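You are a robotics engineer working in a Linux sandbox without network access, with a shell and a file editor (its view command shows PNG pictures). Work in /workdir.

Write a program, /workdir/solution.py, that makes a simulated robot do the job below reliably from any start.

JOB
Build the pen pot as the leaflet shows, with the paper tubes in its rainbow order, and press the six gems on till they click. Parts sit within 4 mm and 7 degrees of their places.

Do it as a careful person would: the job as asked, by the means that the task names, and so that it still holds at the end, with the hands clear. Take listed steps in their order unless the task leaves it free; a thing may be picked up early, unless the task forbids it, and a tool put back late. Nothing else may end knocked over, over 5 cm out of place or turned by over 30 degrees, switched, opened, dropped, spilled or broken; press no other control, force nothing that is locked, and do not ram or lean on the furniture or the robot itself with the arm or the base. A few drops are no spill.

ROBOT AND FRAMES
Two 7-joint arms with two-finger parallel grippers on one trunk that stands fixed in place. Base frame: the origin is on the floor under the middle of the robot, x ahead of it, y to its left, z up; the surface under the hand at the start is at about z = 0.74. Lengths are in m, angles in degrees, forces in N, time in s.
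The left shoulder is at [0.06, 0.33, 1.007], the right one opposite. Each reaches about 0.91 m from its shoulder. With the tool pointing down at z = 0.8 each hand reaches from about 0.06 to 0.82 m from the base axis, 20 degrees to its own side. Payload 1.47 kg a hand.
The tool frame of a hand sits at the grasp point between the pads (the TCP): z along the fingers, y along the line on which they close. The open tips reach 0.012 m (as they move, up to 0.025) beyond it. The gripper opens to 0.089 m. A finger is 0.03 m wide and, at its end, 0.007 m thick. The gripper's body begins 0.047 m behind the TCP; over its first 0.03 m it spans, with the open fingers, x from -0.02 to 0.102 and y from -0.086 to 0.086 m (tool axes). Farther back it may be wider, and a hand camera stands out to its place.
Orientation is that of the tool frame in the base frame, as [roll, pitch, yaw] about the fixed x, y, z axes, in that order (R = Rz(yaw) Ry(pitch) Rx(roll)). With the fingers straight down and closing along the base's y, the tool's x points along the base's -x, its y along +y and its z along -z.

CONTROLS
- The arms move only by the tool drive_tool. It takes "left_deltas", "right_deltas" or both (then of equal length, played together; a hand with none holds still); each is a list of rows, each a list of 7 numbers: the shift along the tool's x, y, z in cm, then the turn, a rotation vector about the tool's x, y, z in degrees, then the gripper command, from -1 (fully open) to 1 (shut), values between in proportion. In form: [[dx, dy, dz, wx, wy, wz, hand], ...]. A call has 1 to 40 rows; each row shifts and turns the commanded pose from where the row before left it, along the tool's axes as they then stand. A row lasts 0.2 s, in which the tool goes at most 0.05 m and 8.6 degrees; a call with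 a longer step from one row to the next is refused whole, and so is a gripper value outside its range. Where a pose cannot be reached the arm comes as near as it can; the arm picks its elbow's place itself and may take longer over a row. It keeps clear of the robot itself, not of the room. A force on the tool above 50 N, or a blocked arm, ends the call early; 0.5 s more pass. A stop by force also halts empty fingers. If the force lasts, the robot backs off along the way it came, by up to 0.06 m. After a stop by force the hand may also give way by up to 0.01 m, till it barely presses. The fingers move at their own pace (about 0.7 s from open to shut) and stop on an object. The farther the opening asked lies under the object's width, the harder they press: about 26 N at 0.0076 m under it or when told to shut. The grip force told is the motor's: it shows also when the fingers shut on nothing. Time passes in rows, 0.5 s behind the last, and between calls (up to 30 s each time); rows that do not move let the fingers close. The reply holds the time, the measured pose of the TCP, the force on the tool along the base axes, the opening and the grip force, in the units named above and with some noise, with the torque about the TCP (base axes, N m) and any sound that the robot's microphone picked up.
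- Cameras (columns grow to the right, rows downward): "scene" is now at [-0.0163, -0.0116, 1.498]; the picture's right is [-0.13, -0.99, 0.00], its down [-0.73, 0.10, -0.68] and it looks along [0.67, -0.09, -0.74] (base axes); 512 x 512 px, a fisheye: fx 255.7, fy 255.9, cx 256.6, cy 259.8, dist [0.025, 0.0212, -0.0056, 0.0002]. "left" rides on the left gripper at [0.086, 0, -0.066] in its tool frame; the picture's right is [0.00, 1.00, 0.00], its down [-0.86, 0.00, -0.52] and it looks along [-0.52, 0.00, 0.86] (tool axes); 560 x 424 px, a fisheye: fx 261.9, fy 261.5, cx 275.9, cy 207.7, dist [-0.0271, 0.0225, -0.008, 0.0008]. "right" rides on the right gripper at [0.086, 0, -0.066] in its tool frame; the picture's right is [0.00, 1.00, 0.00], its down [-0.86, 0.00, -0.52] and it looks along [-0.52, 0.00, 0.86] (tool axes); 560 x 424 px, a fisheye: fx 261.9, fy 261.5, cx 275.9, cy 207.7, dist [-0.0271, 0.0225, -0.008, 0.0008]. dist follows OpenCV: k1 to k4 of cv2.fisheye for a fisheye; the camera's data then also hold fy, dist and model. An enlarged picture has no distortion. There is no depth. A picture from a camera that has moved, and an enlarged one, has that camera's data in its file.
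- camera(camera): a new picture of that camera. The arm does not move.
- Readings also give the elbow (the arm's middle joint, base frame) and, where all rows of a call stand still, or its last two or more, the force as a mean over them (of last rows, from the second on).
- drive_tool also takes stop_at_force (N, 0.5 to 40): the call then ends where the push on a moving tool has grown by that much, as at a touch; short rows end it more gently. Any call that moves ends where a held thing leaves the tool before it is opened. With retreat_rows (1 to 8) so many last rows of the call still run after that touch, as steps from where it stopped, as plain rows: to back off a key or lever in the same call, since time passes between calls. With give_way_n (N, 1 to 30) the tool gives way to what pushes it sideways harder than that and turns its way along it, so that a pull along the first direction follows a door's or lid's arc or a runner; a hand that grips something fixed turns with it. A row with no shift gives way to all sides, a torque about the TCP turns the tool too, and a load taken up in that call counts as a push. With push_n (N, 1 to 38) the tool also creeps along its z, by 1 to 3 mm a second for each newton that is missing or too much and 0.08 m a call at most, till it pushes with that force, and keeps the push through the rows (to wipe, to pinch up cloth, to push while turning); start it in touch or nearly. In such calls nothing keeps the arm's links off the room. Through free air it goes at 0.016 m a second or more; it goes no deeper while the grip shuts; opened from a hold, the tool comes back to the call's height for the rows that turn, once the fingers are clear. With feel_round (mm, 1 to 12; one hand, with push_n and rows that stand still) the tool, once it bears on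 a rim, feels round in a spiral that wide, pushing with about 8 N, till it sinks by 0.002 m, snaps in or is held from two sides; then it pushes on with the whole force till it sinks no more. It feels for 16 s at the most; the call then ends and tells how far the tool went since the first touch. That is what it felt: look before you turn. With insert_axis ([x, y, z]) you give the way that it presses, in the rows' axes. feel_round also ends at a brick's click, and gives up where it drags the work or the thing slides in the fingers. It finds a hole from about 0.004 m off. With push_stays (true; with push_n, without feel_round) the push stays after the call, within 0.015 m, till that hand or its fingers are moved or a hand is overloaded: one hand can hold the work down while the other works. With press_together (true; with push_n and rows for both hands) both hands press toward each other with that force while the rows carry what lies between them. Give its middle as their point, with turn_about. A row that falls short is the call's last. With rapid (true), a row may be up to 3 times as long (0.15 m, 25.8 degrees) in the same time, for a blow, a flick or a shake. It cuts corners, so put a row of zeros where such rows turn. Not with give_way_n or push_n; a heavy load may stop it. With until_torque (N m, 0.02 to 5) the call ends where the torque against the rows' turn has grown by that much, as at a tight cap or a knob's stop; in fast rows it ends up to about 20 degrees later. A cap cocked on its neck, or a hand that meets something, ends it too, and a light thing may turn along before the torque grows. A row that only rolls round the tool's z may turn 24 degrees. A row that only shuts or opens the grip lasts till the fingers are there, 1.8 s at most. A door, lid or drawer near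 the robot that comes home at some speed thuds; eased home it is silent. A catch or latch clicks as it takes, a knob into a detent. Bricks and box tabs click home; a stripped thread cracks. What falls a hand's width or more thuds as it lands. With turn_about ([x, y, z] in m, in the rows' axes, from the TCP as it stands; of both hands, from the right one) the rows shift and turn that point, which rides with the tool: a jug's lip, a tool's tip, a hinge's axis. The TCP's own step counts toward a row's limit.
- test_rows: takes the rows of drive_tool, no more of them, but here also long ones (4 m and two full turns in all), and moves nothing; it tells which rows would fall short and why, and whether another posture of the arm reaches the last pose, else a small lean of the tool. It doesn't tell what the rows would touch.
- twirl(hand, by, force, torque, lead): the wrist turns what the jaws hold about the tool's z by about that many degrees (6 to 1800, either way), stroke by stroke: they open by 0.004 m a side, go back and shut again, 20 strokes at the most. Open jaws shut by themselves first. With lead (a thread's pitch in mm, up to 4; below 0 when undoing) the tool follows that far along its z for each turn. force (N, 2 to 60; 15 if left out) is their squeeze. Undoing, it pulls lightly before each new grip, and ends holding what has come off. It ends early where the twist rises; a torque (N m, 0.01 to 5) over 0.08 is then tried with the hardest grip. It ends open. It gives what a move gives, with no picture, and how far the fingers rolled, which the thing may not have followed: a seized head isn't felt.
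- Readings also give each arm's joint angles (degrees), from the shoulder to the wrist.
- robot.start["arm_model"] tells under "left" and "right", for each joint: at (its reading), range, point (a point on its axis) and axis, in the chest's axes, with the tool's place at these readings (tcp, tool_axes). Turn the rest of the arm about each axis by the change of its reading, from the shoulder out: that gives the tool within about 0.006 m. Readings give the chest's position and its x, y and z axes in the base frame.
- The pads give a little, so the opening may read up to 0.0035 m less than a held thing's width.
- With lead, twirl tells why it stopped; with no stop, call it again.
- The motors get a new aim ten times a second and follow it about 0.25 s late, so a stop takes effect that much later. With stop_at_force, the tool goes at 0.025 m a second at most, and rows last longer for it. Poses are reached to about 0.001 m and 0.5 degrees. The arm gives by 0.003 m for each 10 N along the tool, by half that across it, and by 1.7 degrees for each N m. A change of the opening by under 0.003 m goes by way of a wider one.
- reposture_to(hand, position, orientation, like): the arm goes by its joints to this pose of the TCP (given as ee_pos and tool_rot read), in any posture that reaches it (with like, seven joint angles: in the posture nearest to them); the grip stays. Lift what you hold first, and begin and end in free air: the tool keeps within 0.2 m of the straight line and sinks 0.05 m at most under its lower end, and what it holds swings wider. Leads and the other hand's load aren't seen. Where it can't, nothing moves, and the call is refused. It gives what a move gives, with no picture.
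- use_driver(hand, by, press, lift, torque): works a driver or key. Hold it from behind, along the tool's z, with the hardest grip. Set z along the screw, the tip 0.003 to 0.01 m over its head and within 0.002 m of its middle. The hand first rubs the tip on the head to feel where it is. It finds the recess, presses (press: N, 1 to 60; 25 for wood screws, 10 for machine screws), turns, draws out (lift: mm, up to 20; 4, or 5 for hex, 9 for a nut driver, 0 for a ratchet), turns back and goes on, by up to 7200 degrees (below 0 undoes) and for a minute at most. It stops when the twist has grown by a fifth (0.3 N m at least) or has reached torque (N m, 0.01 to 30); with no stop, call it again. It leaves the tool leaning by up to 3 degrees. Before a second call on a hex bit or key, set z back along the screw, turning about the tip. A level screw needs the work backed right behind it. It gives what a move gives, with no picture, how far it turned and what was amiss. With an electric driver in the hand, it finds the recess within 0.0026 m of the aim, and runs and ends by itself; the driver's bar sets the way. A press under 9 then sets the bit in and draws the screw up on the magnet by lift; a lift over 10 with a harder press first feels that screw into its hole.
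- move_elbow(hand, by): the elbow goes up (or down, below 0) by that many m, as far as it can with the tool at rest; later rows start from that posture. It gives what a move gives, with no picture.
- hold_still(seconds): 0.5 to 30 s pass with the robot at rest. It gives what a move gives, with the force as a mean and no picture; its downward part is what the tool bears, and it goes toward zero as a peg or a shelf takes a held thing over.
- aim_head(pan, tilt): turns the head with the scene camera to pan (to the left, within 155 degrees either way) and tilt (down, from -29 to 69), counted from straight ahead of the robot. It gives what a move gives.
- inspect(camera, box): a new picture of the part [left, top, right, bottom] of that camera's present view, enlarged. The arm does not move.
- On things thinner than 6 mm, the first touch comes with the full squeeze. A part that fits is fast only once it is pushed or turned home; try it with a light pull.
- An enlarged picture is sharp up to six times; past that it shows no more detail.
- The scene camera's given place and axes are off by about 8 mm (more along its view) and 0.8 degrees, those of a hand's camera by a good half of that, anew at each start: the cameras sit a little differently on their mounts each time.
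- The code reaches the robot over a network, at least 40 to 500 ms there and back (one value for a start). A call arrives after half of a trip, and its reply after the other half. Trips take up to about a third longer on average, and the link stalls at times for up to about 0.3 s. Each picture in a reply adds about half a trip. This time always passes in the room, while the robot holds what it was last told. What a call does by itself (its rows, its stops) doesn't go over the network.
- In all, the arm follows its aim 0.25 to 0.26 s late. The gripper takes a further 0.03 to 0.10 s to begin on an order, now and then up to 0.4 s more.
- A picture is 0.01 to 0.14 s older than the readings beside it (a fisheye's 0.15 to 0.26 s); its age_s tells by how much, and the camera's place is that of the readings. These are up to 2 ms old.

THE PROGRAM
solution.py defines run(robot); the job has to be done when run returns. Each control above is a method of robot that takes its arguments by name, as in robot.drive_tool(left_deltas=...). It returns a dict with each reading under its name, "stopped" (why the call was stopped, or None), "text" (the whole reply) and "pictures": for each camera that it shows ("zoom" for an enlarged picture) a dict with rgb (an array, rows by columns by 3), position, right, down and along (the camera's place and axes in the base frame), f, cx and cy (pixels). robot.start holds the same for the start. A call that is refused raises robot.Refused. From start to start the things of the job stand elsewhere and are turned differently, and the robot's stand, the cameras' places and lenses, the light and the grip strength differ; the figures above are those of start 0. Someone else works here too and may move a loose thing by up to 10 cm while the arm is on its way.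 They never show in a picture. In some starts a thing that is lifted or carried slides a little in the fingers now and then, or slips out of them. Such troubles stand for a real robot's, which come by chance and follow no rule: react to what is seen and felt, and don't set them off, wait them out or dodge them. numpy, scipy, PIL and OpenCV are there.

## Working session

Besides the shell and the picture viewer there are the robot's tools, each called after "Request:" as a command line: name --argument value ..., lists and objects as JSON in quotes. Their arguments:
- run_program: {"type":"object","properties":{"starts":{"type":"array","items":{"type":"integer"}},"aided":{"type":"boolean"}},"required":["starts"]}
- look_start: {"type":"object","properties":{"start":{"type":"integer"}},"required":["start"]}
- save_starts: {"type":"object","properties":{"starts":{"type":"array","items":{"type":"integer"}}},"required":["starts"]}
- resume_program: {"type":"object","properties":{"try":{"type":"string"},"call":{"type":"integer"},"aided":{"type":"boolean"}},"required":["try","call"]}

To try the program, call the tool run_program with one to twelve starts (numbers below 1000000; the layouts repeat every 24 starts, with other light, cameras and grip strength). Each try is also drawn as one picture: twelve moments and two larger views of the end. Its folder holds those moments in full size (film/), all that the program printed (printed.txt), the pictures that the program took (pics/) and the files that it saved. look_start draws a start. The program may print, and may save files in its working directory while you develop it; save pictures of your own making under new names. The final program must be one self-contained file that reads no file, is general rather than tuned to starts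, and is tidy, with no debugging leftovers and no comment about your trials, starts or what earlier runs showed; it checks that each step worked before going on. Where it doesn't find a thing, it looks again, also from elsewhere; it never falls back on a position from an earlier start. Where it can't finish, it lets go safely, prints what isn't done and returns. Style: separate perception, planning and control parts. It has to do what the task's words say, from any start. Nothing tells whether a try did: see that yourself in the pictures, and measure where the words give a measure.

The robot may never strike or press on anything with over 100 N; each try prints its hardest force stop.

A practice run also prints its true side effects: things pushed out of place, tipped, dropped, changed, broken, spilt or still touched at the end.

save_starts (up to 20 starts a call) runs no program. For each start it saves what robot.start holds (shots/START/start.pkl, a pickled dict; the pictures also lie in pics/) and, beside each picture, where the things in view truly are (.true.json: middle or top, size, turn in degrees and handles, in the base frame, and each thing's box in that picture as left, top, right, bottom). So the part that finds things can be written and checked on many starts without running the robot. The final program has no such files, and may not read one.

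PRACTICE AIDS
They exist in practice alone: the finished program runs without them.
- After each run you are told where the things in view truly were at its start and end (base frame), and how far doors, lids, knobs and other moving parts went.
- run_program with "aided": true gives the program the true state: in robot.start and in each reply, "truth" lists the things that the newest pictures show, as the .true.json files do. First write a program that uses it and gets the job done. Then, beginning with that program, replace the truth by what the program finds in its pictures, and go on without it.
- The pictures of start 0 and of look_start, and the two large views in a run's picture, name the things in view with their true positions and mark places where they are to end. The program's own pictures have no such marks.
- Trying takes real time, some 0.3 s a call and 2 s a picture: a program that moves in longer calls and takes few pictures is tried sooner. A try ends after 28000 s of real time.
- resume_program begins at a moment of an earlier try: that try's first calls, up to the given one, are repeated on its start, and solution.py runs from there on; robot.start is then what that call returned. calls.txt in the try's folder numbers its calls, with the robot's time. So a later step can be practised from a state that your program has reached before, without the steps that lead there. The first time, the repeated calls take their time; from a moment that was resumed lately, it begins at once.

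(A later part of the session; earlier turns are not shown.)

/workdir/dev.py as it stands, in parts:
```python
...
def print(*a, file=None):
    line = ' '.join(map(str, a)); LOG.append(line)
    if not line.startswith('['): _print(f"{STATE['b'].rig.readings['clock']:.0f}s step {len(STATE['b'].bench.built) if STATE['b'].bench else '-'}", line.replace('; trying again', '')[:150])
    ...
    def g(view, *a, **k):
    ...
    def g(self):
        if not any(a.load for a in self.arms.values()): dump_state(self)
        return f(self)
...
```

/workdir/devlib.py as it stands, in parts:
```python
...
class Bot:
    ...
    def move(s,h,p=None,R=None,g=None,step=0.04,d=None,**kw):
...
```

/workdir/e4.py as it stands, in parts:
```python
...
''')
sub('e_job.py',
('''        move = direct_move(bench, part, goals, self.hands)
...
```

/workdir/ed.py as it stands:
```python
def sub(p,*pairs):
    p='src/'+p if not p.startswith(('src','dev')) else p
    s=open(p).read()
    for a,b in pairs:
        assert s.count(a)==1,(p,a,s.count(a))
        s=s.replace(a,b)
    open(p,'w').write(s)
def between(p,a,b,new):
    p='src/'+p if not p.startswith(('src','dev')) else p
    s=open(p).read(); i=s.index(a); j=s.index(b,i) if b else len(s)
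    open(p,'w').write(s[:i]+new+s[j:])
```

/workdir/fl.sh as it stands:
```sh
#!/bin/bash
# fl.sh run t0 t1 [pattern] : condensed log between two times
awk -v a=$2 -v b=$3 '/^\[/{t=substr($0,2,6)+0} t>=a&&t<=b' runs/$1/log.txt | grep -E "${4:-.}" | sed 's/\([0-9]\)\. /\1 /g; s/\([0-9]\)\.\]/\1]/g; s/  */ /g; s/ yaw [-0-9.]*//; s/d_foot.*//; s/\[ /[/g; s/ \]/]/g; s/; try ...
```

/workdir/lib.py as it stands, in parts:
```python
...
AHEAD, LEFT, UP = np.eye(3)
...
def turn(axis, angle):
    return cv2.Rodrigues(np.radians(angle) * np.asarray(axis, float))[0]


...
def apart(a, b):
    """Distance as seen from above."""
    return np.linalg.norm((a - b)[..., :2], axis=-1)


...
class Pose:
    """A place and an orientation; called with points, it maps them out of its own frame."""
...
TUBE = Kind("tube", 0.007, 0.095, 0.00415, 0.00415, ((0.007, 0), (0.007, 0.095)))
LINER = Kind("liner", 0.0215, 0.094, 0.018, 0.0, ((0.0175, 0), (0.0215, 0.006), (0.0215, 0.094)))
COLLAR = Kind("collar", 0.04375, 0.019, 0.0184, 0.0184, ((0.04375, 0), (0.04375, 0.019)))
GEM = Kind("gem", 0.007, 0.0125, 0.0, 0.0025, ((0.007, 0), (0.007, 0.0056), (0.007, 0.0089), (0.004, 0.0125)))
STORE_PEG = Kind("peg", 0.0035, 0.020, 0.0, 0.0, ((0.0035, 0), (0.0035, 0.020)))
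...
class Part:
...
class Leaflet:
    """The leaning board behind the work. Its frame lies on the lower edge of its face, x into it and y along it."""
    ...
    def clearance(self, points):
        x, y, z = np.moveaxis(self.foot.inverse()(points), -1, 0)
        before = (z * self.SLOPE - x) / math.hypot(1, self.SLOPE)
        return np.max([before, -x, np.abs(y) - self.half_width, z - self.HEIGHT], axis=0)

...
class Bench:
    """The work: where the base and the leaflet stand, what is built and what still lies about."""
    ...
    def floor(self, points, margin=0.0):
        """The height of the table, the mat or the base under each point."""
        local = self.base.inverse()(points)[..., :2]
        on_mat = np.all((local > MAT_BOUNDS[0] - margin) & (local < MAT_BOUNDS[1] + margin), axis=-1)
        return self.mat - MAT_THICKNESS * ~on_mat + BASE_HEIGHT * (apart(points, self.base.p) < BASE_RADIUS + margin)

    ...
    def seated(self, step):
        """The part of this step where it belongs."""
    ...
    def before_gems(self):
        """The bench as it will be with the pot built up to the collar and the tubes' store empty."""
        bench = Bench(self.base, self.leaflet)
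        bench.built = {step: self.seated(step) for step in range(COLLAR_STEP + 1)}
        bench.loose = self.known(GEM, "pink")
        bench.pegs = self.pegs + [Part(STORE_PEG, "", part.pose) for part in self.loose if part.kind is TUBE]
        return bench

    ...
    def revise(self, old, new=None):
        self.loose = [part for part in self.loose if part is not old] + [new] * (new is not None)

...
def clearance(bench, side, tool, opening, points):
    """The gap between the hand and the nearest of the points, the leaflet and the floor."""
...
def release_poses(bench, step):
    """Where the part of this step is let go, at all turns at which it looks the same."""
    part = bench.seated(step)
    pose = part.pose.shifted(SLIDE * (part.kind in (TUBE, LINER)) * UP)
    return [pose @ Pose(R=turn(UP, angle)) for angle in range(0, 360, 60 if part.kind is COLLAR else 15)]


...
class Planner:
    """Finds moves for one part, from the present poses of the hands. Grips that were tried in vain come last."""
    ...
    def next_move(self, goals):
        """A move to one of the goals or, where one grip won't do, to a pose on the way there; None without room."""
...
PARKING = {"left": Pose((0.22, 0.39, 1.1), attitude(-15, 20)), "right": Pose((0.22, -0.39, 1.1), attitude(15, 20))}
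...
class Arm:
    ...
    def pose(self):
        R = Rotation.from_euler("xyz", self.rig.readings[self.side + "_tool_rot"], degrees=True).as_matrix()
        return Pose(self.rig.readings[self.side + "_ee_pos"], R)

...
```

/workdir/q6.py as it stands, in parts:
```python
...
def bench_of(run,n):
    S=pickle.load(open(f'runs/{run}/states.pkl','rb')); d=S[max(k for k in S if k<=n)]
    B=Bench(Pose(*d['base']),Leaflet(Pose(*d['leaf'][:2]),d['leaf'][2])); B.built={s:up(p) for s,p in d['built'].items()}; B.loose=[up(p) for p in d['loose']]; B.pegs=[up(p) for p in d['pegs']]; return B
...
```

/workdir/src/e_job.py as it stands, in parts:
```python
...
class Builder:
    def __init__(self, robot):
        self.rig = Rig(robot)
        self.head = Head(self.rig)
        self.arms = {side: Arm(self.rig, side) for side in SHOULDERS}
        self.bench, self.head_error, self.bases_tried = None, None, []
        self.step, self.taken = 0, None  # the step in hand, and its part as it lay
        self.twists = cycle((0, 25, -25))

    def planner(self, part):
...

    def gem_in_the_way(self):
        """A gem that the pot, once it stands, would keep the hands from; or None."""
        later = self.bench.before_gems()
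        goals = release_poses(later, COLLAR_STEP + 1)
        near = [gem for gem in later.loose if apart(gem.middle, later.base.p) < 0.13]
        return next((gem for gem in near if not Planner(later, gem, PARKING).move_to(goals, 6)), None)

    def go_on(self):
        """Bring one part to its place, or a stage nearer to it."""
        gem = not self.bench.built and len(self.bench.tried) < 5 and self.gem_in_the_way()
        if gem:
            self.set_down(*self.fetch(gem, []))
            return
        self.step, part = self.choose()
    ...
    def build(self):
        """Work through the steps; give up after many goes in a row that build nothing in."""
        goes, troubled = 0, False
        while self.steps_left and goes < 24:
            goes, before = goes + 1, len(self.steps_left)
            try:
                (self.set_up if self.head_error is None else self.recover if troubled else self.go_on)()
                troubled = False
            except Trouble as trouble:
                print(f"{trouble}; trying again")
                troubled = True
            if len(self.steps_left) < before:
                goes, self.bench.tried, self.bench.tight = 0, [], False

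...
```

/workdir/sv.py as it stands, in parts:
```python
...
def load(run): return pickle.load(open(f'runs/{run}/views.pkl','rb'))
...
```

```bash
cd /workdir && cat > mc.py <<'E'
"""random placements: is there a move for liner, collar, gem?"""
from lib import *
import sys,time
rng=np.random.default_rng(int(sys.argv[1])); t0=time.time(); n=Counter(); 
while time.time()-t0<480:
    b=np.array([rng.choice([.545,.595,.645,.695]),rng.choice([-.105,-.055,-.005,.045]),.748])
    B=Bench(Pose(b),Leaflet(Pose(b+[rng.uniform(.16,.19),rng.uniform(-.1,.1),-.002],turn(UP,rng.uniform(-5,5))),.225))
    B.pegs=[Part(STORE_PEG,'',Pose(b+[x,v*s,0])) for x in (-.005,.065) for v in (.14,.205,.27) for s in (1,-1)]
    def place(kind,colour,xr,yr):
        for _ in range(200):
            m=b+[rng.uniform(*xr),rng.uniform(*yr),0]
            if np.hypot(*m[:2])>.835: continue
            m[2]=B.floor(m); p=Part(kind,colour,Pose(m,turn(UP,rng.uniform(0,60))),1)
            if m[2]<.745 and (B.floor(p.hull)>.745).any(): continue
            if apart(m,b)<.062+kind.radius or B.leaflet.clearance(p.hull).min()<0.001: continue
            if any(apart(m,q.pose.p)<kind.radius+max(q.kind.radius,.007)+.008 for q in B.pegs+B.loose): continue
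            B.loose.append(p); return p
    C=place(COLLAR,'black',(-.19,.17),(-.08,.38)); L=place(LINER,'brown',(-.19,.17),(-.08,.38)); G=[place(GEM,'pink',(-.22,.17),(-.38,.12)) for _ in range(6)]
    for s in range(12): B.built[s]=B.seated(s)
    for step,p in ((12,L),(13,C),(14,G[0]),(14,G[1])):
        for s in range(step): B.built[s]=B.seated(s)
        goals=release_poses(B,step); B.tight=False; m=Planner(B,p,dict(PARKING)).next_move(goals); how='direct' if m and m.goals is goals else 'aside'
        if not m: B.tight=True; m=Planner(B,p,dict(PARKING)).next_move(goals); how='tight' if m else 'NONE'
        n[p.kind.name,how]+=1
        if not m: print(p,'base',b[:2],'rel',((p.pose.p-b)*1000).round(),'leaf',round(B.leaflet.clearance(p.hull).min()*1000),'near',sorted((round(float(apart(q.pose.p,p.pose.p))*1000),q.kind.name) for q in B.pegs+B.loose if q is not p)[:2],flush=True)
        if p.kind is not GEM: B.revise(p)
print(sorted(n.items()))
E
(python mc.py 1 > o1.txt & python mc.py 2 > o2.txt; wait); cat o1.txt o2.txt
```

```text
[(('collar', 'direct'), 112), (('gem', 'aside'), 4), (('gem', 'direct'), 219), (('gem', 'tight'), 1), (('liner', 'direct'), 112)]
gem base [0.595 0.045] rel [138. -16.  -8.] leaf 21 near [(83, 'gem'), (143, 'peg')]
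gem base [ 0.645 -0.005] rel [71. -4.  0.] leaf 97 near [(137, 'peg'), (144, 'peg')]
gem base [ 0.595 -0.005] rel [73.  8.  0.] leaf 100 near [(126, 'gem'), (131, 'gem')]
gem base [ 0.545 -0.005] rel [153. -33.  -8.] leaf 6 near [(134, 'gem'), (138, 'peg')]
[(('collar', 'direct'), 102), (('gem', 'NONE'), 4), (('gem', 'aside'), 6), (('gem', 'direct'), 194), (('liner', 'direct'), 102)]
```

```bash
cd /workdir && python - <<'E'
from ed import *
between('e_job.py','    def gem_in_the_way(self):','        if gem:','''    def gem_in_the_way(self):
        """A gem that would be much harder to get at once the pot stands; or None."""
        def effort(bench, gem):
            return min((move.cost for move in Planner(bench, gem, PARKING).picks), default=math.inf)

        later = self.bench.before_gems()
        near = [gem for gem in later.loose if apart(gem.middle, later.base.p) < 0.2]
        return next((gem for gem in near if effort(later, gem) > effort(self.bench, gem) + 4), None)

    def go_on(self):
        """Bring one part to its place, or a stage nearer to it."""
        gem = not self.bench.built and self.goes < 10 and self.gem_in_the_way()
''')
sub('e_job.py',('''        goes, troubled = 0, False
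        while self.steps_left and goes < 24:
            goes, before = goes + 1, len(self.steps_left)
''','''        troubled = False
        while self.steps_left and self.goes < 24:
            self.goes, before = self.goes + 1, len(self.steps_left)
'''),('goes, self.bench.tried, self.bench.tight = 0, [], False','self.goes, self.bench.tried, self.bench.tight = 0, [], False'),
('''        self.twists = cycle((0, 25, -25))
''','''        self.goes, self.twists = 0, cycle((0, 25, -25))
'''))
E
./build.sh dev.py; cat > q9.py <<'E'
from q6 import *
class J: pass
import glob
for r in sorted(glob.glob('runs/034_*')):
    B=bench_of(r[5:],70 if '146' in r else 40); later=B.before_gems(); t=time.time()
    ef=lambda b,g:min((m.cost for m in Planner(b,g,PARKING).picks),default=math.inf)
    print(r[-3:],[(((g.middle-B.base.p)[:2]*1000).round().tolist(),round(float(ef(B,g)),1),round(float(ef(later,g)),1)) for g in later.loose if apart(g.middle,B.base.p)<.2],f'{time.time()-t:.0f}s')
for b,rel in (((.595,.045),(138,-16)),((.545,-.005),(153,-33)),((.645,-.005),(140,0))):
    b=np.array([*b,.748]); B=Bench(Pose(b),Leaflet(Pose(b+[.166,0,-.002]),.225))
    B.loose=[Part(TUBE,'red',Pose(b+[x,v*s,0])) for x in (-.005,.065) for v in (.14,.205,.27) for s in (1,-1)]; g=Part(GEM,'pink',Pose(b+[rel[0]/1000,rel[1]/1000,-.008])); B.loose.append(g)
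    m=Planner(B,g,PARKING).next_move([]); print(rel,ef(B,g),ef(B.before_gems(),g),m and m.cost)
E
python q9.py
```

```text
121 [([-111.0, 29.0], 1.5, 2.0), ([-101.0, 62.0], 1.6, 1.6), ([-62.0, -126.0], 1.4, 1.0)] 10s
144 [([-138.0, 1.0], 1.0, 1.3), ([-26.0, -92.0], 2.6, 4.0), ([24.0, -76.0], 3.3, 5.4)] 7s
146 [([-112.0, 62.0], 1.8, 1.2), ([80.0, -71.0], 2.6, 3.3), ([74.0, 64.0], 2.3, 4.1)] 5s
147 [] 0s
148 [([20.0, 81.0], 3.5, 5.3), ([52.0, -86.0], 4.3, 3.2), ([-18.0, -172.0], 15.9, 2.0)] 3s
149 [([-78.0, -167.0], 1.6, 1.1), ([-6.0, -74.0], 3.4, 5.3)] 4s
150 [([-189.0, 45.0], 1.1, 1.1), ([-159.0, -9.0], 1.2, 1.2), ([-37.0, -137.0], 4.9, 1.1), ([-66.0, 109.0], 1.3, 1.1), ([80.0, -3.0], 1.3, inf)] 17s
151 [([-67.0, -176.0], 5.2, 1.0), ([-17.0, -89.0], 2.1, 4.8), ([78.0, -31.0], 1.3, 5.9)] 8s
152 [([-21.0, -92.0], 2.3, 4.0), ([100.0, -72.0], 1.5, 1.5)] 6s
153 [([-180.0, -3.0], 1.1, 1.1), ([-144.0, -71.0], 1.2, 1.2), ([-110.0, 33.0], 1.2, 1.4), ([-6.0, 72.0], 4.7, 5.6)] 13s
154 [([-164.0, -11.0], 1.5, 1.4)] 4s
155 [([22.0, -73.0], 6.9, 5.4), ([97.0, 85.0], 4.2, 1.3), ([107.0, 32.0], 2.6, 3.6), ([35.0, -187.0], inf, 1.1)] 9s
(138, -16) 17.313136829070135 inf 18.130457386437097
(153, -33) inf inf None
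(140, 0) 10.295420802146356 inf 11.03063927191352
```

Request:
run_program --starts '[152,168,169,170,171,172,173,174,175,177,178,179]'

```text
start 152: the program ran to its end; ended at 1220 s after 544 calls; force stops 0; side effects: none; picture: runs/035_start152/film.png
truly, at the start (base frame, m): paper tube middle [0.54, 0.25, 0.795], turned -90.0 degrees; paper tube middle [0.54, -0.095, 0.795], turned -90.0 degrees; paper tube middle [0.61, 0.185, 0.795], turned -90.0 degrees; paper tube middle [0.61, -0.16, 0.795], turned -90.0 degrees; paper tube middle [0.61, 0.315, 0.795], turned -90.0 degrees; paper tube middle [0.54, -0.225, 0.795], turned -90.0 degrees; paper tube middle [0.61, -0.095, 0.795], turned -90.0 degrees; paper tube middle [0.61, 0.25, 0.795], turned -90.0 degrees; paper tube middle [0.54, -0.16, 0.795], turned -90.0 degrees; paper tube middle [0.54, 0.185, 0.795], turned -90.0 degrees; paper tube middle [0.61, -0.225, 0.795], turned -90.0 degrees; paper tube middle [0.54, 0.315, 0.795], turned -90.0 degrees; card liner middle [0.439, 0.292, 0.795], turned 124.0 degrees; stud collar middle [0.395, -0.011, 0.76], turned 37.0 degrees; press-on gem middle [0.579, -0.177, 0.754], turned -140.0 degrees; press-on gem middle [0.644, -0.026, 0.754], turned 19.0 degrees
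truly, at the end (base frame, m): paper tube middle [0.544, 0.075, 0.807], turned -88.0 degrees; paper tube middle [0.56, 0.019, 0.807], turned -81.0 degrees; paper tube middle [0.519, 0.06, 0.807], turned -97.0 degrees; paper tube middle [0.575, 0.045, 0.807], turned -75.0 degrees; paper tube middle [0.519, 0.03, 0.807], turned -101.0 degrees; paper tube middle [0.559, 0.071, 0.808], turned -71.0 degrees; paper tube middle [0.546, 0.016, 0.808], turned -67.0 degrees; paper tube middle [0.53, 0.071, 0.807], turned -91.0 degrees; paper tube middle [0.571, 0.03, 0.807], turned -85.0 degrees; paper tube middle [0.515, 0.045, 0.807], turned -94.0 degrees; paper tube middle [0.571, 0.06, 0.807], turned -92.0 degrees; paper tube middle [0.53, 0.019, 0.807], turned -106.0 degrees; card liner middle [0.545, 0.046, 0.807], turned 111.0 degrees; stud collar middle [0.545, 0.044, 0.856], turned 32.0 degrees; press-on gem middle [0.572, 0.061, 0.869], turned -65.0 degrees; press-on gem middle [0.573, 0.029, 0.87], turned 6.0 degrees
441s step 10 the blue tube slipped out of the fingers
892s step 19 there is no room to take the gem
1031s step 19 the gem sits badly in the fingers
1219s step 20 The pen pot is built.

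start 168: the program ran to its end; ended at 877 s after 427 calls; force stops 0; side effects: none; picture: runs/035_start168/film.png
truly, at the start (base frame, m): paper tube middle [0.69, 0.1, 0.795], turned -90.0 degrees; paper tube middle [0.69, -0.245, 0.795], turned -90.0 degrees; paper tube middle [0.76, 0.035, 0.795], turned -90.0 degrees; paper tube middle [0.76, -0.31, 0.795], turned -90.0 degrees; paper tube middle [0.76, 0.165, 0.795], turned -90.0 degrees; paper tube middle [0.69, -0.375, 0.795], turned -90.0 degrees; paper tube middle [0.76, -0.245, 0.795], turned -90.0 degrees; paper tube middle [0.76, 0.1, 0.795], turned -90.0 degrees; paper tube middle [0.69, -0.31, 0.795], turned -90.0 degrees; paper tube middle [0.69, 0.035, 0.795], turned -90.0 degrees; paper tube middle [0.76, -0.375, 0.795], turned -90.0 degrees; paper tube middle [0.69, 0.165, 0.795], turned -90.0 degrees; card liner middle [0.676, 0.254, 0.795], turned -178.0 degrees; stud collar middle [0.793, 0.245, 0.76], turned -180.0 degrees; press-on gem middle [0.649, -0.369, 0.754], turned -109.0 degrees; press-on gem middle [0.568, -0.419, 0.754], turned -146.0 degrees
truly, at the end (base frame, m): paper tube middle [0.695, -0.075, 0.807], turned -139.0 degrees; paper tube middle [0.71, -0.131, 0.807], turned -106.0 degrees; paper tube middle [0.669, -0.089, 0.807], turned -109.0 degrees; paper tube middle [0.725, -0.105, 0.807], turned -106.0 degrees; paper tube middle [0.669, -0.12, 0.807], turned -91.0 degrees; paper tube middle [0.71, -0.079, 0.807], turned -104.0 degrees; paper tube middle [0.695, -0.134, 0.808], turned -104.0 degrees; paper tube middle [0.68, -0.079, 0.807], turned -90.0 degrees; paper tube middle [0.721, -0.12, 0.807], turned -89.0 degrees; paper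 tube middle [0.665, -0.105, 0.807], turned -77.0 degrees; paper tube middle [0.721, -0.09, 0.807], turned -101.0 degrees; paper tube middle [0.68, -0.13, 0.807], turned -75.0 degrees; card liner middle [0.696, -0.103, 0.807], turned -166.0 degrees; stud collar middle [0.696, -0.105, 0.856], turned 148.0 degrees; press-on gem middle [0.722, -0.122, 0.869], turned -123.0 degrees; press-on gem middle [0.694, -0.137, 0.869], turned -133.0 degrees
877s step 20 The pen pot is built.

start 169: the program ran to its end; ended at 781 s after 380 calls; force stops 0; side effects: none; picture: runs/035_start169/film.png
truly, at the start (base frame, m): paper tube middle [0.64, 0.15, 0.795], turned -90.0 degrees; paper tube middle [0.64, -0.195, 0.795], turned -90.0 degrees; paper tube middle [0.71, 0.085, 0.795], turned -90.0 degrees; paper tube middle [0.71, -0.26, 0.795], turned -90.0 degrees; paper tube middle [0.71, 0.215, 0.795], turned -90.0 degrees; paper tube middle [0.64, -0.325, 0.795], turned -90.0 degrees; paper tube middle [0.71, -0.195, 0.795], turned -90.0 degrees; paper tube middle [0.71, 0.15, 0.795], turned -90.0 degrees; paper tube middle [0.64, -0.26, 0.795], turned -90.0 degrees; paper tube middle [0.64, 0.085, 0.795], turned -90.0 degrees; paper tube middle [0.71, -0.325, 0.795], turned -90.0 degrees; paper tube middle [0.64, 0.215, 0.795], turned -90.0 degrees; card liner middle [0.658, 0.299, 0.795], turned 9.0 degrees; stud collar middle [0.51, 0.224, 0.76], turned -80.0 degrees; press-on gem middle [0.547, 0.005, 0.754], turned -35.0 degrees; press-on gem middle [0.538, -0.027, 0.754], turned -94.0 degrees
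truly, at the end (base frame, m): paper tube middle [0.645, -0.024, 0.807], turned -87.0 degrees; paper tube middle [0.66, -0.08, 0.807], turned -71.0 degrees; paper tube middle [0.619, -0.039, 0.807], turned -107.0 degrees; paper tube middle [0.675, -0.055, 0.807], turned -72.0 degrees; paper tube middle [0.619, -0.07, 0.808], turned -110.0 degrees; paper tube middle [0.66, -0.029, 0.807], turned -71.0 degrees; paper tube middle [0.645, -0.085, 0.807], turned -72.0 degrees; paper tube middle [0.63, -0.028, 0.807], turned -106.0 degrees; paper tube middle [0.671, -0.07, 0.807], turned -72.0 degrees; paper tube middle [0.615, -0.055, 0.807], turned -109.0 degrees; paper tube middle [0.671, -0.04, 0.807], turned -71.0 degrees; paper tube middle [0.63, -0.08, 0.807], turned -107.0 degrees; card liner middle [0.645, -0.054, 0.807], turned 11.0 degrees; stud collar middle [0.645, -0.054, 0.856], turned -31.0 degrees; press-on gem middle [0.646, -0.023, 0.869], turned -126.0 degrees; press-on gem middle [0.618, -0.07, 0.869], turned -95.0 degrees
781s step 20 The pen pot is built.

start 170: the program ran to its end; ended at 676 s after 402 calls; force stops 0; side effects: none; picture: runs/035_start170/film.png
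truly, at the start (base frame, m): paper tube middle [0.64, 0.15, 0.795], turned -90.0 degrees; paper tube middle [0.64, -0.195, 0.795], turned -90.0 degrees; paper tube middle [0.71, 0.085, 0.795], turned -90.0 degrees; paper tube middle [0.71, -0.26, 0.795], turned -90.0 degrees; paper tube middle [0.71, 0.215, 0.795], turned -90.0 degrees; paper tube middle [0.64, -0.325, 0.795], turned -90.0 degrees; paper tube middle [0.71, -0.195, 0.795], turned -90.0 degrees; paper tube middle [0.71, 0.15, 0.795], turned -90.0 degrees; paper tube middle [0.64, -0.26, 0.795], turned -90.0 degrees; paper tube middle [0.64, 0.085, 0.795], turned -90.0 degrees; paper tube middle [0.71, -0.325, 0.795], turned -90.0 degrees; paper tube middle [0.64, 0.215, 0.795], turned -90.0 degrees; card liner middle [0.469, -0.036, 0.795], turned -66.0 degrees; stud collar middle [0.47, 0.124, 0.76], turned 5.0 degrees; press-on gem middle [0.661, -0.377, 0.754], turned -53.0 degrees; press-on gem middle [0.533, 0.009, 0.754], turned 80.0 degrees
truly, at the end (base frame, m): paper tube middle [0.645, -0.025, 0.807], turned -89.0 degrees; paper tube middle [0.66, -0.08, 0.807], turned -108.0 degrees; paper tube middle [0.619, -0.039, 0.807], turned -108.0 degrees; paper tube middle [0.675, -0.054, 0.807], turned -106.0 degrees; paper tube middle [0.619, -0.069, 0.807], turned -108.0 degrees; paper tube middle [0.66, -0.028, 0.808], turned -110.0 degrees; paper tube middle [0.644, -0.084, 0.808], turned -105.0 degrees; paper tube middle [0.63, -0.028, 0.808], turned -107.0 degrees; paper tube middle [0.671, -0.07, 0.807], turned -109.0 degrees; paper tube middle [0.615, -0.054, 0.807], turned -111.0 degrees; paper tube middle [0.671, -0.039, 0.807], turned -108.0 degrees; paper tube middle [0.63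, -0.08, 0.807], turned -108.0 degrees; card liner middle [0.646, -0.054, 0.807], turned -67.0 degrees; stud collar middle [0.645, -0.055, 0.856], turned -29.0 degrees; press-on gem middle [0.672, -0.039, 0.869], turned -7.0 degrees; press-on gem middle [0.646, -0.087, 0.869], turned 97.0 degrees
676s step 20 The pen pot is built.

start 171: the program ran to its end; ended at 752 s after 431 calls; force stops 0; side effects: none; picture: runs/035_start171/film.png
truly, at the start (base frame, m): paper tube middle [0.69, 0.25, 0.795], turned -90.0 degrees; paper tube middle [0.69, -0.095, 0.795], turned -90.0 degrees; paper tube middle [0.76, 0.185, 0.795], turned -90.0 degrees; paper tube middle [0.76, -0.16, 0.795], turned -90.0 degrees; paper tube middle [0.76, 0.315, 0.795], turned -90.0 degrees; paper tube middle [0.69, -0.225, 0.795], turned -90.0 degrees; paper tube middle [0.76, -0.095, 0.795], turned -90.0 degrees; paper tube middle [0.76, 0.25, 0.795], turned -90.0 degrees; paper tube middle [0.69, -0.16, 0.795], turned -90.0 degrees; paper tube middle [0.69, 0.185, 0.795], turned -90.0 degrees; paper tube middle [0.76, -0.225, 0.795], turned -90.0 degrees; paper tube middle [0.69, 0.315, 0.795], turned -90.0 degrees; card liner middle [0.57, 0.264, 0.795], turned -126.0 degrees; stud collar middle [0.531, 0.058, 0.76], turned 126.0 degrees; press-on gem middle [0.491, -0.277, 0.746], turned 162.0 degrees; press-on gem middle [0.713, -0.307, 0.754], turned 41.0 degrees
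truly, at the end (base frame, m): paper tube middle [0.695, 0.075, 0.807], turned -106.0 degrees; paper tube middle [0.71, 0.019, 0.807], turned -73.0 degrees; paper tube middle [0.721, 0.03, 0.807], turned -54.0 degrees; paper tube middle [0.665, 0.045, 0.807], turned -88.0 degrees; paper tube middle [0.721, 0.06, 0.807], turned -92.0 degrees; paper tube middle [0.68, 0.019, 0.807], turned -98.0 degrees; paper tube middle [0.695, 0.015, 0.807], turned -71.0 degrees; paper tube middle [0.68, 0.071, 0.807], turned -74.0 degrees; paper tube middle [0.669, 0.06, 0.807], turned -94.0 degrees; paper tube middle [0.725, 0.045, 0.807], turned -135.0 degrees; paper tube middle [0.669, 0.03, 0.807], turned -87.0 degrees; paper tube middle [0.71, 0.071, 0.807], turned -107.0 degrees; card liner middle [0.695, 0.044, 0.807], turned -124.0 degrees; stud collar middle [0.694, 0.046, 0.856], turned 91.0 degrees; press-on gem middle [0.667, 0.03, 0.869], turned 147.0 degrees; press-on gem middle [0.694, 0.077, 0.869], turned 25.0 degrees
751s step 20 The pen pot is built.

start 172: the program ran to its end; ended at 800 s after 484 calls; force stops 0; side effects: none; picture: runs/035_start172/film.png
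truly, at the start (base frame, m): paper tube middle [0.69, 0.2, 0.795], turned -90.0 degrees; paper tube middle [0.69, -0.145, 0.795], turned -90.0 degrees; paper tube middle [0.76, 0.135, 0.795], turned -90.0 degrees; paper tube middle [0.76, -0.21, 0.795], turned -90.0 degrees; paper tube middle [0.76, 0.265, 0.795], turned -90.0 degrees; paper tube middle [0.69, -0.275, 0.795], turned -90.0 degrees; paper tube middle [0.76, -0.145, 0.795], turned -90.0 degrees; paper tube middle [0.76, 0.2, 0.795], turned -90.0 degrees; paper tube middle [0.69, -0.21, 0.795], turned -90.0 degrees; paper tube middle [0.69, 0.135, 0.795], turned -90.0 degrees; paper tube middle [0.76, -0.275, 0.795], turned -90.0 degrees; paper tube middle [0.69, 0.265, 0.795], turned -90.0 degrees; card liner middle [0.513, -0.094, 0.795], turned 124.0 degrees; stud collar middle [0.536, 0.309, 0.76], turned 121.0 degrees; press-on gem middle [0.678, -0.176, 0.754], turned -19.0 degrees; press-on gem middle [0.713, 0.076, 0.754], turned -27.0 degrees
truly, at the end (base frame, m): paper tube middle [0.695, 0.025, 0.807], turned -108.0 degrees; paper tube middle [0.71, -0.031, 0.807], turned -94.0 degrees; paper tube middle [0.669, 0.01, 0.807], turned -92.0 degrees; paper tube middle [0.725, -0.005, 0.807], turned -76.0 degrees; paper tube middle [0.721, 0.01, 0.807], turned -103.0 degrees; paper tube middle [0.68, -0.031, 0.807], turned -89.0 degrees; paper tube middle [0.695, -0.035, 0.807], turned -106.0 degrees; paper tube middle [0.68, 0.021, 0.807], turned -109.0 degrees; paper tube middle [0.721, -0.02, 0.808], turned -73.0 degrees; paper tube middle [0.665, -0.005, 0.807], turned -86.0 degrees; paper tube middle [0.669, -0.02, 0.807], turned -107.0 degrees; paper tube middle [0.71, 0.021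, 0.807], turned -106.0 degrees; card liner middle [0.696, -0.005, 0.807], turned 125.0 degrees; stud collar middle [0.695, -0.004, 0.856], turned 150.0 degrees; press-on gem middle [0.722, -0.02, 0.869], turned -66.0 degrees; press-on gem middle [0.667, 0.012, 0.869], turned 93.0 degrees
800s step 20 The pen pot is built.

start 173: the program ran to its end; ended at 838 s after 426 calls; force stops 0; side effects: none; picture: runs/035_start173/film.png
truly, at the start (base frame, m): paper tube middle [0.69, 0.25, 0.795], turned -90.0 degrees; paper tube middle [0.69, -0.095, 0.795], turned -90.0 degrees; paper tube middle [0.76, 0.185, 0.795], turned -90.0 degrees; paper tube middle [0.76, -0.16, 0.795], turned -90.0 degrees; paper tube middle [0.76, 0.315, 0.795], turned -90.0 degrees; paper tube middle [0.69, -0.225, 0.795], turned -90.0 degrees; paper tube middle [0.76, -0.095, 0.795], turned -90.0 degrees; paper tube middle [0.76, 0.25, 0.795], turned -90.0 degrees; paper tube middle [0.69, -0.16, 0.795], turned -90.0 degrees; paper tube middle [0.69, 0.185, 0.795], turned -90.0 degrees; paper tube middle [0.76, -0.225, 0.795], turned -90.0 degrees; paper tube middle [0.69, 0.315, 0.795], turned -90.0 degrees; card liner middle [0.635, 0.193, 0.795], turned 99.0 degrees; stud collar middle [0.551, 0.107, 0.76], turned 5.0 degrees; press-on gem middle [0.69, -0.029, 0.754], turned 125.0 degrees; press-on gem middle [0.512, -0.171, 0.754], turned 154.0 degrees
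truly, at the end (base frame, m): paper tube middle [0.695, 0.075, 0.807], turned -91.0 degrees; paper tube middle [0.71, 0.019, 0.807], turned -92.0 degrees; paper tube middle [0.721, 0.03, 0.807], turned -105.0 degrees; paper tube middle [0.665, 0.045, 0.807], turned -90.0 degrees; paper tube middle [0.68, 0.019, 0.807], turned -90.0 degrees; paper tube middle [0.695, 0.015, 0.807], turned -75.0 degrees; paper tube middle [0.68, 0.071, 0.807], turned -91.0 degrees; paper tube middle [0.669, 0.06, 0.807], turned -79.0 degrees; paper tube middle [0.725, 0.045, 0.807], turned -101.0 degrees; paper tube middle [0.669, 0.03, 0.808], turned -75.0 degrees; card liner middle [0.696, 0.046, 0.807], turned 98.0 degrees; stud collar middle [0.695, 0.046, 0.856], turned -31.0 degrees; press-on gem middle [0.668, 0.03, 0.869], turned 78.0 degrees; press-on gem middle [0.695, 0.077, 0.869], turned 167.0 degrees; press-on gem middle [0.723, 0.061, 0.869], turned 154.0 degrees; press-on gem middle [0.695, 0.014, 0.869], turned -17.0 degrees
780s step 19 the gem is not where it was seen
838s step 20 The pen pot is built.

start 174: the program ran to its end; ended at 713 s after 408 calls; force stops 0; side effects: none; picture: runs/035_start174/film.png
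truly, at the start (base frame, m): paper tube middle [0.59, 0.25, 0.795], turned -90.0 degrees; paper tube middle [0.59, -0.095, 0.795], turned -90.0 degrees; paper tube middle [0.66, 0.185, 0.795], turned -90.0 degrees; paper tube middle [0.66, -0.16, 0.795], turned -90.0 degrees; paper tube middle [0.66, 0.315, 0.795], turned -90.0 degrees; paper tube middle [0.59, -0.225, 0.795], turned -90.0 degrees; paper tube middle [0.66, -0.095, 0.795], turned -90.0 degrees; paper tube middle [0.66, 0.25, 0.795], turned -90.0 degrees; paper tube middle [0.59, -0.16, 0.795], turned -90.0 degrees; paper tube middle [0.59, 0.185, 0.795], turned -90.0 degrees; paper tube middle [0.66, -0.225, 0.795], turned -90.0 degrees; paper tube middle [0.59, 0.315, 0.795], turned -90.0 degrees; card liner middle [0.539, 0.409, 0.795], turned 161.0 degrees; stud collar middle [0.751, 0.33, 0.757], turned -91.0 degrees; press-on gem middle [0.672, 0.042, 0.754], turned 64.0 degrees; press-on gem middle [0.529, 0.154, 0.754], turned 92.0 degrees
truly, at the end (base frame, m): paper tube middle [0.595, 0.015, 0.807], turned -105.0 degrees; paper tube middle [0.61, 0.019, 0.807], turned -97.0 degrees; paper tube middle [0.621, 0.03, 0.807], turned -103.0 degrees; paper tube middle [0.565, 0.045, 0.807], turned -76.0 degrees; paper tube middle [0.621, 0.06, 0.807], turned -107.0 degrees; paper tube middle [0.58, 0.019, 0.807], turned -73.0 degrees; paper tube middle [0.595, 0.075, 0.807], turned -82.0 degrees; paper tube middle [0.58, 0.071, 0.807], turned -82.0 degrees; paper tube middle [0.569, 0.06, 0.807], turned -87.0 degrees; paper tube middle [0.625, 0.045, 0.807], turned -108.0 degrees; paper tube middle [0.569, 0.03, 0.808], turned -74.0 degrees; paper tube middle [0.61, 0.071, 0.807],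 turned -97.0 degrees; card liner middle [0.595, 0.046, 0.807], turned 145.0 degrees; stud collar middle [0.595, 0.045, 0.856], turned -89.0 degrees; press-on gem middle [0.622, 0.03, 0.869], turned 139.0 degrees; press-on gem middle [0.622, 0.061, 0.869], turned 20.0 degrees
713s step 20 The pen pot is built.

start 175: the program ran to its end; ended at 1602 s after 1055 calls; force stops 0; side effects: none; picture: runs/035_start175/film.png
truly, at the start (base frame, m): paper tube middle [0.54, 0.15, 0.795], turned -90.0 degrees; paper tube middle [0.54, -0.195, 0.795], turned -90.0 degrees; paper tube middle [0.61, 0.085, 0.795], turned -90.0 degrees; paper tube middle [0.61, -0.26, 0.795], turned -90.0 degrees; paper tube middle [0.61, 0.215, 0.795], turned -90.0 degrees; paper tube middle [0.54, -0.325, 0.795], turned -90.0 degrees; paper tube middle [0.61, -0.195, 0.795], turned -90.0 degrees; paper tube middle [0.61, 0.15, 0.795], turned -90.0 degrees; paper tube middle [0.54, -0.26, 0.795], turned -90.0 degrees; paper tube middle [0.54, 0.085, 0.795], turned -90.0 degrees; paper tube middle [0.61, -0.325, 0.795], turned -90.0 degrees; paper tube middle [0.54, 0.215, 0.795], turned -90.0 degrees; card liner middle [0.444, 0.142, 0.795], turned 66.0 degrees; stud collar middle [0.456, 0.271, 0.76], turned -18.0 degrees; press-on gem middle [0.328, -0.124, 0.746], turned 115.0 degrees; press-on gem middle [0.527, -0.144, 0.754], turned -84.0 degrees
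truly, at the end (base frame, m): paper tube middle [0.545, -0.085, 0.807], turned -104.0 degrees; paper tube middle [0.56, -0.081, 0.807], turned -72.0 degrees; paper tube middle [0.519, -0.04, 0.807], turned -106.0 degrees; paper tube middle [0.515, -0.055, 0.807], turned -79.0 degrees; paper tube middle [0.519, -0.07, 0.807], turned -91.0 degrees; paper tube middle [0.559, -0.029, 0.807], turned -69.0 degrees; paper tube middle [0.545, -0.025, 0.807], turned -85.0 degrees; paper tube middle [0.53, -0.029, 0.808], turned -105.0 degrees; paper tube middle [0.571, -0.07, 0.807], turned -77.0 degrees; paper tube middle [0.575, -0.055, 0.807], turned -70.0 degrees; paper tube middle [0.571, -0.04, 0.807], turned -75.0 degrees; paper tube middle [0.53, -0.081, 0.807], turned -98.0 degrees; card liner middle [0.545, -0.055, 0.807], turned 68.0 degrees; stud collar middle [0.545, -0.055, 0.856], turned -30.0 degrees; press-on gem middle [0.572, -0.039, 0.869], turned -155.0 degrees; press-on gem middle [0.545, -0.024, 0.87], turned -68.0 degrees
610s step 16 the gem slipped out of the fingers
805s step 19 no gem is to be found
884s step 19 no gem is to be found
962s step 19 no gem is to be found
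1040s step 19 no gem is to be found
1119s step 19 no gem is to be found
1197s step 19 no gem is to be found
1274s step 19 no gem is to be found
1310s step 19 the gem is not where it was seen
1392s step 19 no gem is to be found
1471s step 19 no gem is to be found
1505s step 19 the gem is not where it was seen
1586s step 19 no gem is to be found
1601s step 19 Not done: gem

start 177: the program ran to its end; ended at 737 s after 394 calls; force stops 0; side effects: none; picture: runs/035_start177/film.png
truly, at the start (base frame, m): paper tube middle [0.69, 0.25, 0.795], turned -90.0 degrees; paper tube middle [0.69, -0.095, 0.795], turned -90.0 degrees; paper tube middle [0.76, 0.185, 0.795], turned -90.0 degrees; paper tube middle [0.76, -0.16, 0.795], turned -90.0 degrees; paper tube middle [0.76, 0.315, 0.795], turned -90.0 degrees; paper tube middle [0.69, -0.225, 0.795], turned -90.0 degrees; paper tube middle [0.76, -0.095, 0.795], turned -90.0 degrees; paper tube middle [0.76, 0.25, 0.795], turned -90.0 degrees; paper tube middle [0.69, -0.16, 0.795], turned -90.0 degrees; paper tube middle [0.69, 0.185, 0.795], turned -90.0 degrees; paper tube middle [0.76, -0.225, 0.795], turned -90.0 degrees; paper tube middle [0.69, 0.315, 0.795], turned -90.0 degrees; card liner middle [0.542, 0.171, 0.795], turned -99.0 degrees; stud collar middle [0.713, 0.4, 0.76], turned 89.0 degrees; press-on gem middle [0.548, -0.029, 0.754], turned 103.0 degrees; press-on gem middle [0.602, -0.206, 0.754], turned -158.0 degrees
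truly, at the end (base frame, m): paper tube middle [0.695, 0.075, 0.807], turned -72.0 degrees; paper tube middle [0.71, 0.019, 0.807], turned -73.0 degrees; paper tube middle [0.669, 0.06, 0.807], turned -74.0 degrees; paper tube middle [0.665, 0.045, 0.807], turned -86.0 degrees; paper tube middle [0.68, 0.019, 0.807], turned -71.0 degrees; paper tube middle [0.695, 0.015, 0.807], turned -73.0 degrees; paper tube middle [0.68, 0.071, 0.807], turned -70.0 degrees; paper tube middle [0.721, 0.031, 0.808], turned -108.0 degrees; paper tube middle [0.725, 0.045, 0.807], turned -73.0 degrees; paper tube middle [0.669, 0.03, 0.807], turned -74.0 degrees; paper tube middle [0.71, 0.071, 0.807], turned -73.0 degrees; card liner middle [0.693, 0.044, 0.807], turned -114.0 degrees; stud collar middle [0.695, 0.045, 0.856], turned 92.0 degrees; press-on gem middle [0.696, 0.014, 0.869], turned 75.0 degrees; press-on gem middle [0.723, 0.03, 0.869], turned -113.0 degrees; press-on gem middle [0.667, 0.06, 0.869], turned -167.0 degrees
737s step 20 The pen pot is built.

start 178: the program ran to its end; ended at 854 s after 458 calls; force stops 0; side effects: none; picture: runs/035_start178/film.png
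truly, at the start (base frame, m): paper tube middle [0.54, 0.1, 0.795], turned -90.0 degrees; paper tube middle [0.54, -0.245, 0.795], turned -90.0 degrees; paper tube middle [0.61, 0.035, 0.795], turned -90.0 degrees; paper tube middle [0.61, -0.31, 0.795], turned -90.0 degrees; paper tube middle [0.61, 0.165, 0.795], turned -90.0 degrees; paper tube middle [0.54, -0.375, 0.795], turned -90.0 degrees; paper tube middle [0.61, -0.245, 0.795], turned -90.0 degrees; paper tube middle [0.61, 0.1, 0.795], turned -90.0 degrees; paper tube middle [0.54, -0.31, 0.795], turned -90.0 degrees; paper tube middle [0.54, 0.035, 0.795], turned -90.0 degrees; paper tube middle [0.61, -0.375, 0.795], turned -90.0 degrees; paper tube middle [0.54, 0.165, 0.795], turned -90.0 degrees; card liner middle [0.42, -0.025, 0.795], turned -40.0 degrees; stud collar middle [0.474, 0.103, 0.76], turned -94.0 degrees; press-on gem middle [0.702, -0.395, 0.746], turned -86.0 degrees; press-on gem middle [0.437, -0.278, 0.754], turned 71.0 degrees
truly, at the end (base frame, m): paper tube middle [0.545, -0.075, 0.807], turned -98.0 degrees; paper tube middle [0.559, -0.132, 0.807], turned -103.0 degrees; paper tube middle [0.519, -0.09, 0.807], turned -75.0 degrees; paper tube middle [0.515, -0.105, 0.808], turned -89.0 degrees; paper tube middle [0.519, -0.12, 0.807], turned -112.0 degrees; paper tube middle [0.56, -0.079, 0.807], turned -97.0 degrees; paper tube middle [0.544, -0.135, 0.807], turned -89.0 degrees; paper tube middle [0.53, -0.079, 0.807], turned -117.0 degrees; paper tube middle [0.571, -0.121, 0.807], turned -100.0 degrees; paper tube middle [0.575, -0.106, 0.807], turned -87.0 degrees; paper tube middle [0.571, -0.091, 0.808], turned -91.0 degrees; paper tube middle [0.529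, -0.131, 0.807], turned -113.0 degrees; card liner middle [0.544, -0.104, 0.807], turned -39.0 degrees; stud collar middle [0.545, -0.105, 0.856], turned -91.0 degrees; press-on gem middle [0.572, -0.121, 0.869], turned -56.0 degrees; press-on gem middle [0.573, -0.089, 0.87], turned 132.0 degrees
656s step 16 the gem slipped out of the fingers
854s step 20 The pen pot is built.

start 179: the program ran to its end; ended at 861 s after 467 calls; force stops 0; side effects: none; picture: runs/035_start179/film.png
truly, at the start (base frame, m): paper tube middle [0.59, 0.2, 0.795], turned -90.0 degrees; paper tube middle [0.59, -0.145, 0.795], turned -90.0 degrees; paper tube middle [0.66, 0.135, 0.795], turned -90.0 degrees; paper tube middle [0.66, -0.21, 0.795], turned -90.0 degrees; paper tube middle [0.66, 0.265, 0.795], turned -90.0 degrees; paper tube middle [0.59, -0.275, 0.795], turned -90.0 degrees; paper tube middle [0.66, -0.145, 0.795], turned -90.0 degrees; paper tube middle [0.66, 0.2, 0.795], turned -90.0 degrees; paper tube middle [0.59, -0.21, 0.795], turned -90.0 degrees; paper tube middle [0.59, 0.135, 0.795], turned -90.0 degrees; paper tube middle [0.66, -0.275, 0.795], turned -90.0 degrees; paper tube middle [0.59, 0.265, 0.795], turned -90.0 degrees; card liner middle [0.692, -0.04, 0.795], turned -175.0 degrees; stud collar middle [0.439, 0.127, 0.76], turned 174.0 degrees; press-on gem middle [0.692, 0.08, 0.754], turned -144.0 degrees; press-on gem middle [0.616, -0.078, 0.754], turned -179.0 degrees
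truly, at the end (base frame, m): paper tube middle [0.595, 0.025, 0.807], turned -83.0 degrees; paper tube middle [0.61, -0.031, 0.807], turned -72.0 degrees; paper tube middle [0.569, 0.01, 0.807], turned -110.0 degrees; paper tube middle [0.625, -0.005, 0.807], turned -71.0 degrees; paper tube middle [0.569, -0.02, 0.807], turned -110.0 degrees; paper tube middle [0.61, 0.021, 0.807], turned -70.0 degrees; paper tube middle [0.595, -0.035, 0.808], turned -71.0 degrees; paper tube middle [0.58, 0.021, 0.807], turned -110.0 degrees; paper tube middle [0.621, -0.02, 0.807], turned -73.0 degrees; paper tube middle [0.565, -0.005, 0.807], turned -111.0 degrees; paper tube middle [0.621, 0.01, 0.807], turned -71.0 degrees; paper tube middle [0.58, -0.031, 0.807], turned -109.0 degrees; card liner middle [0.594, -0.006, 0.807], turned -145.0 degrees; stud collar middle [0.595, -0.004, 0.856], turned 149.0 degrees; press-on gem middle [0.594, -0.036, 0.869], turned -147.0 degrees; press-on gem middle [0.568, 0.012, 0.869], turned -165.0 degrees
861s step 20 The pen pot is built.
```

```bash
cd /workdir; cp -r src src_035; ./fl.sh 035_start175 575 830 "STEP|took|plan|again|>>|fallen|sight|notice|held|ring" | cut -c1-220 | head -50; ./fl.sh 035_start175 1270 1320 "." | cut -c1-200 | head -20; python - <<'E'
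from tl import *
J=pickle.load(open('runs/035_start175/joints.pkl','rb'))
import re
n0=[int(m) for m in re.findall(r'#(\d+)\].*left the tool',open('runs/035_start175/log.txt').read())]
for n,s,p,R,q,e in J:
    if any(-3<=n-k<=1 for k in n0): print(n,s,'tip',(p+R[:,2]*.022)*1000)
E
```

```text
[582 #321] >> ['heard: snap', ' 12 (right hand): touch
[586 #325] STEP 16 gem foot[670 -377 747] top[670 -377 760] tilt 0.0 sc 1.00
[597 #328] v87 notice 4 
[597 #328] plan 0.0s picks 223 right cost 0.8 tool tilt 12 twist 35 direct
[600 #330] v88 sight gem foot[670 -377 747] top[670 -377 760] tilt 0.0 sc 0.94 d_top[-0.6 -0.1 0] 
[606 #333] took right twist 35 lean 12 open 0.0146 direct
[610 #335] >> ['heard: thud', ' 10 (right hand): the held thing left the tool; the commanded']
the gem slipped out of the fingers
[620 #341] v89 ring [0.0, 0.0, 0.0, 0.0, 0.0, 0.0, 0.0, 0.0, 0.0, 0.0, 0.0, 0.0, 0.0, 0.79, 0.7, 1.0]
[626 #349] v90 notice 3 
[626 #349] STEP 16 gem foot[327 -124 739] top[327 -124 752] tilt 0.0 sc 1.00
[637 #351] v91 notice 3 
[637 #351] plan 0.0s picks 516 right cost 2.6 tool tilt 6 twist -37 direct
[641 #353] v92 sight gem foot[327 -124 739] top[327 -124 752] tilt 0.0 sc 0.90 d_top[-0.5 -0.1 0] 
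[647 #356] took right twist -37 lean -6 open 0.0147 direct
[651 #358] v93 held gem foot[572 -38.8 898] top[572 -38.9 911] tilt 0.4 sc 0.81 d_top[0.1 -0.1 0.1] 
[659 #362] >> ['heard: snap', ' 13 (right hand): touch
[666 #369] STEP 17 gem foot[527 -144 747] top[527 -144 760] tilt 0.0 sc 0.69
[672 #371] v96 notice 2 
[672 #371] plan 0.0s picks 44 right cost 4.9 tool tilt 36 twist 99 direct
[675 #373] v97 sight gem foot[527 -143 747] top[527 -143 760] tilt 0.0 sc 0.72 d_top[-0.2 0.3 0] 
[679 #375] took right twist 99 lean 36 open 0.0143 direct
[682 #377] v98 held gem foot[546 -22.9 898] top[546 -22.9 910] tilt 0.3 sc 0.73 d_top[-0.1 0 0.3] 
[694 #384] >> ['heard: snap', ' 12 (right hand): touch
[701 #391] STEP 18 gem foot[343 -246 739] top[343 -246 752] tilt 0.0 sc 1.00
[708 #393] v101 notice 1 
[708 #393] plan 0.0s picks 65 right cost 7.7 tool tilt 24 twist -16 direct
[712 #396] v102 sight gem foot[343 -247 739] top[343 -247 752] tilt 0.0 sc 0.77 d_top[-0.7 0.1 0] 
[717 #398] took right twist -16 lean -24 open 0.014 direct
[720 #400] v103 held gem foot[518 -39.5 897] top[518 -39.5 909] tilt 0.2 sc 0.92 d_top[0.2 -0 0] 
[728 #405] >> ['heard: snap', ' 11 (right hand): touch
[743 #420] v106 notice 0 
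[747 #422] v107 notice 0 
[750 #424] v108 notice 0 
[753 #426] v109 notice 0 
[756 #428] v110 notice 0 
[763 #433] v111 notice 0 
[766 #435] v112 notice 0 
[769 #437] v113 notice 0 
[772 #439] v114 notice 0 
[780 #444] v115 notice 0 
[783 #446] v116 notice 0 
[786 #448] v117 notice 0 
[789 #450] v118 notice 0 
[796 #455] v119 notice 0 
[798 #457] v120 notice 0 
[802 #459] v121 notice 0 
[804 #461] v122 notice 0 
no gem is to be found
[813 #466] v123 ring [0.0, 0.0, 0.0, 0.0, 0.0, 0.0, 0.0, 0.0, 0.0, 0.0, 0.0, 0.0, 0.0, 0.57, 0.57, 1.0, 1.0, 0.99, 0.82]
[1271 #815] v235 notice 0 
[1274 #817] v236 notice 0 
no gem is to be found
[1283 #822] v237 ring [0.0, 0.0, 0.0, 0.0, 0.0, 0.0, 0.0, 0.0, 0.0, 0.0, 0.0, 0.0, 0.0, 0.58, 0.63, 1.0, 1.0, 0.98, 0.85]
[1290 #831] v238 notice 1 
[1290 #831] STEP 19 gem foot[574 -45.5 862] top[574 -45.5 875] tilt 0.0 sc 0.11
[1296 #833] v239 notice 1 
[1296 #833] plan 0.0s picks 0 None
[1309 #840] v242 fallen x3 None 
the gem is not where it was seen
332 right tip [ 673.5 -375.6  756.1]
333 right tip [ 673.5 -375.6  756.1]
334 right tip [ 674.7 -375.8  906. ]
335 right tip [635.1 -53.6 904.9]
336 right tip [637.2 -57.1 905.1]
```

```bash
cd /workdir && python sv.py 035_start175 89 107:115 s=400 c=3; cat sv.py | head -30
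```

```text
"""sv.py run [indices or tag] : sheet of saved views with fits"""
from tl import *
KINDS={k.name:k for k in(TUBE,LINER,COLLAR,GEM)}
def load(run): return pickle.load(open(f'runs/{run}/views.pkl','rb'))
def view_of(d):
    v=_view_of(d)
    if 'bare' in d: v.bare=cv2.imdecode(d['bare'],0)
    return v
def _view_of(d): return View(cv2.imdecode(d['jpg'],1).astype(np.float32)*1.5,Pose(*d['camera']),d['f'],d['c'],d['tool'] and Pose(*d['tool']))
def parts_of(d,key): return [Part(KINDS[k],c,Pose(p,R),s) for k,c,p,R,s in d.get(key,[])]
if __name__=='__main__':
    ims=[]; size=400; cols=5; V=None
    for a in sys.argv[1:]:
        if a.startswith('s='): size=int(a[2:]); continue
        if a.startswith('c='): cols=int(a[2:]); continue
        if '_start' in a: V=load(a); continue
        idx=[int(a)] if a.isdigit() else range(*map(int,a.split(':'))) if ':' in a else [i for i,d in enumerate(V) if d['tag']==a]
        for i in idx:
            if i<len(V): ims.append(show(view_of(V[i]),parts_of(V[i],'got'),f"{i} {V[i]['tag']}",size))
    sheet(ims,min(cols,len(ims)))
```

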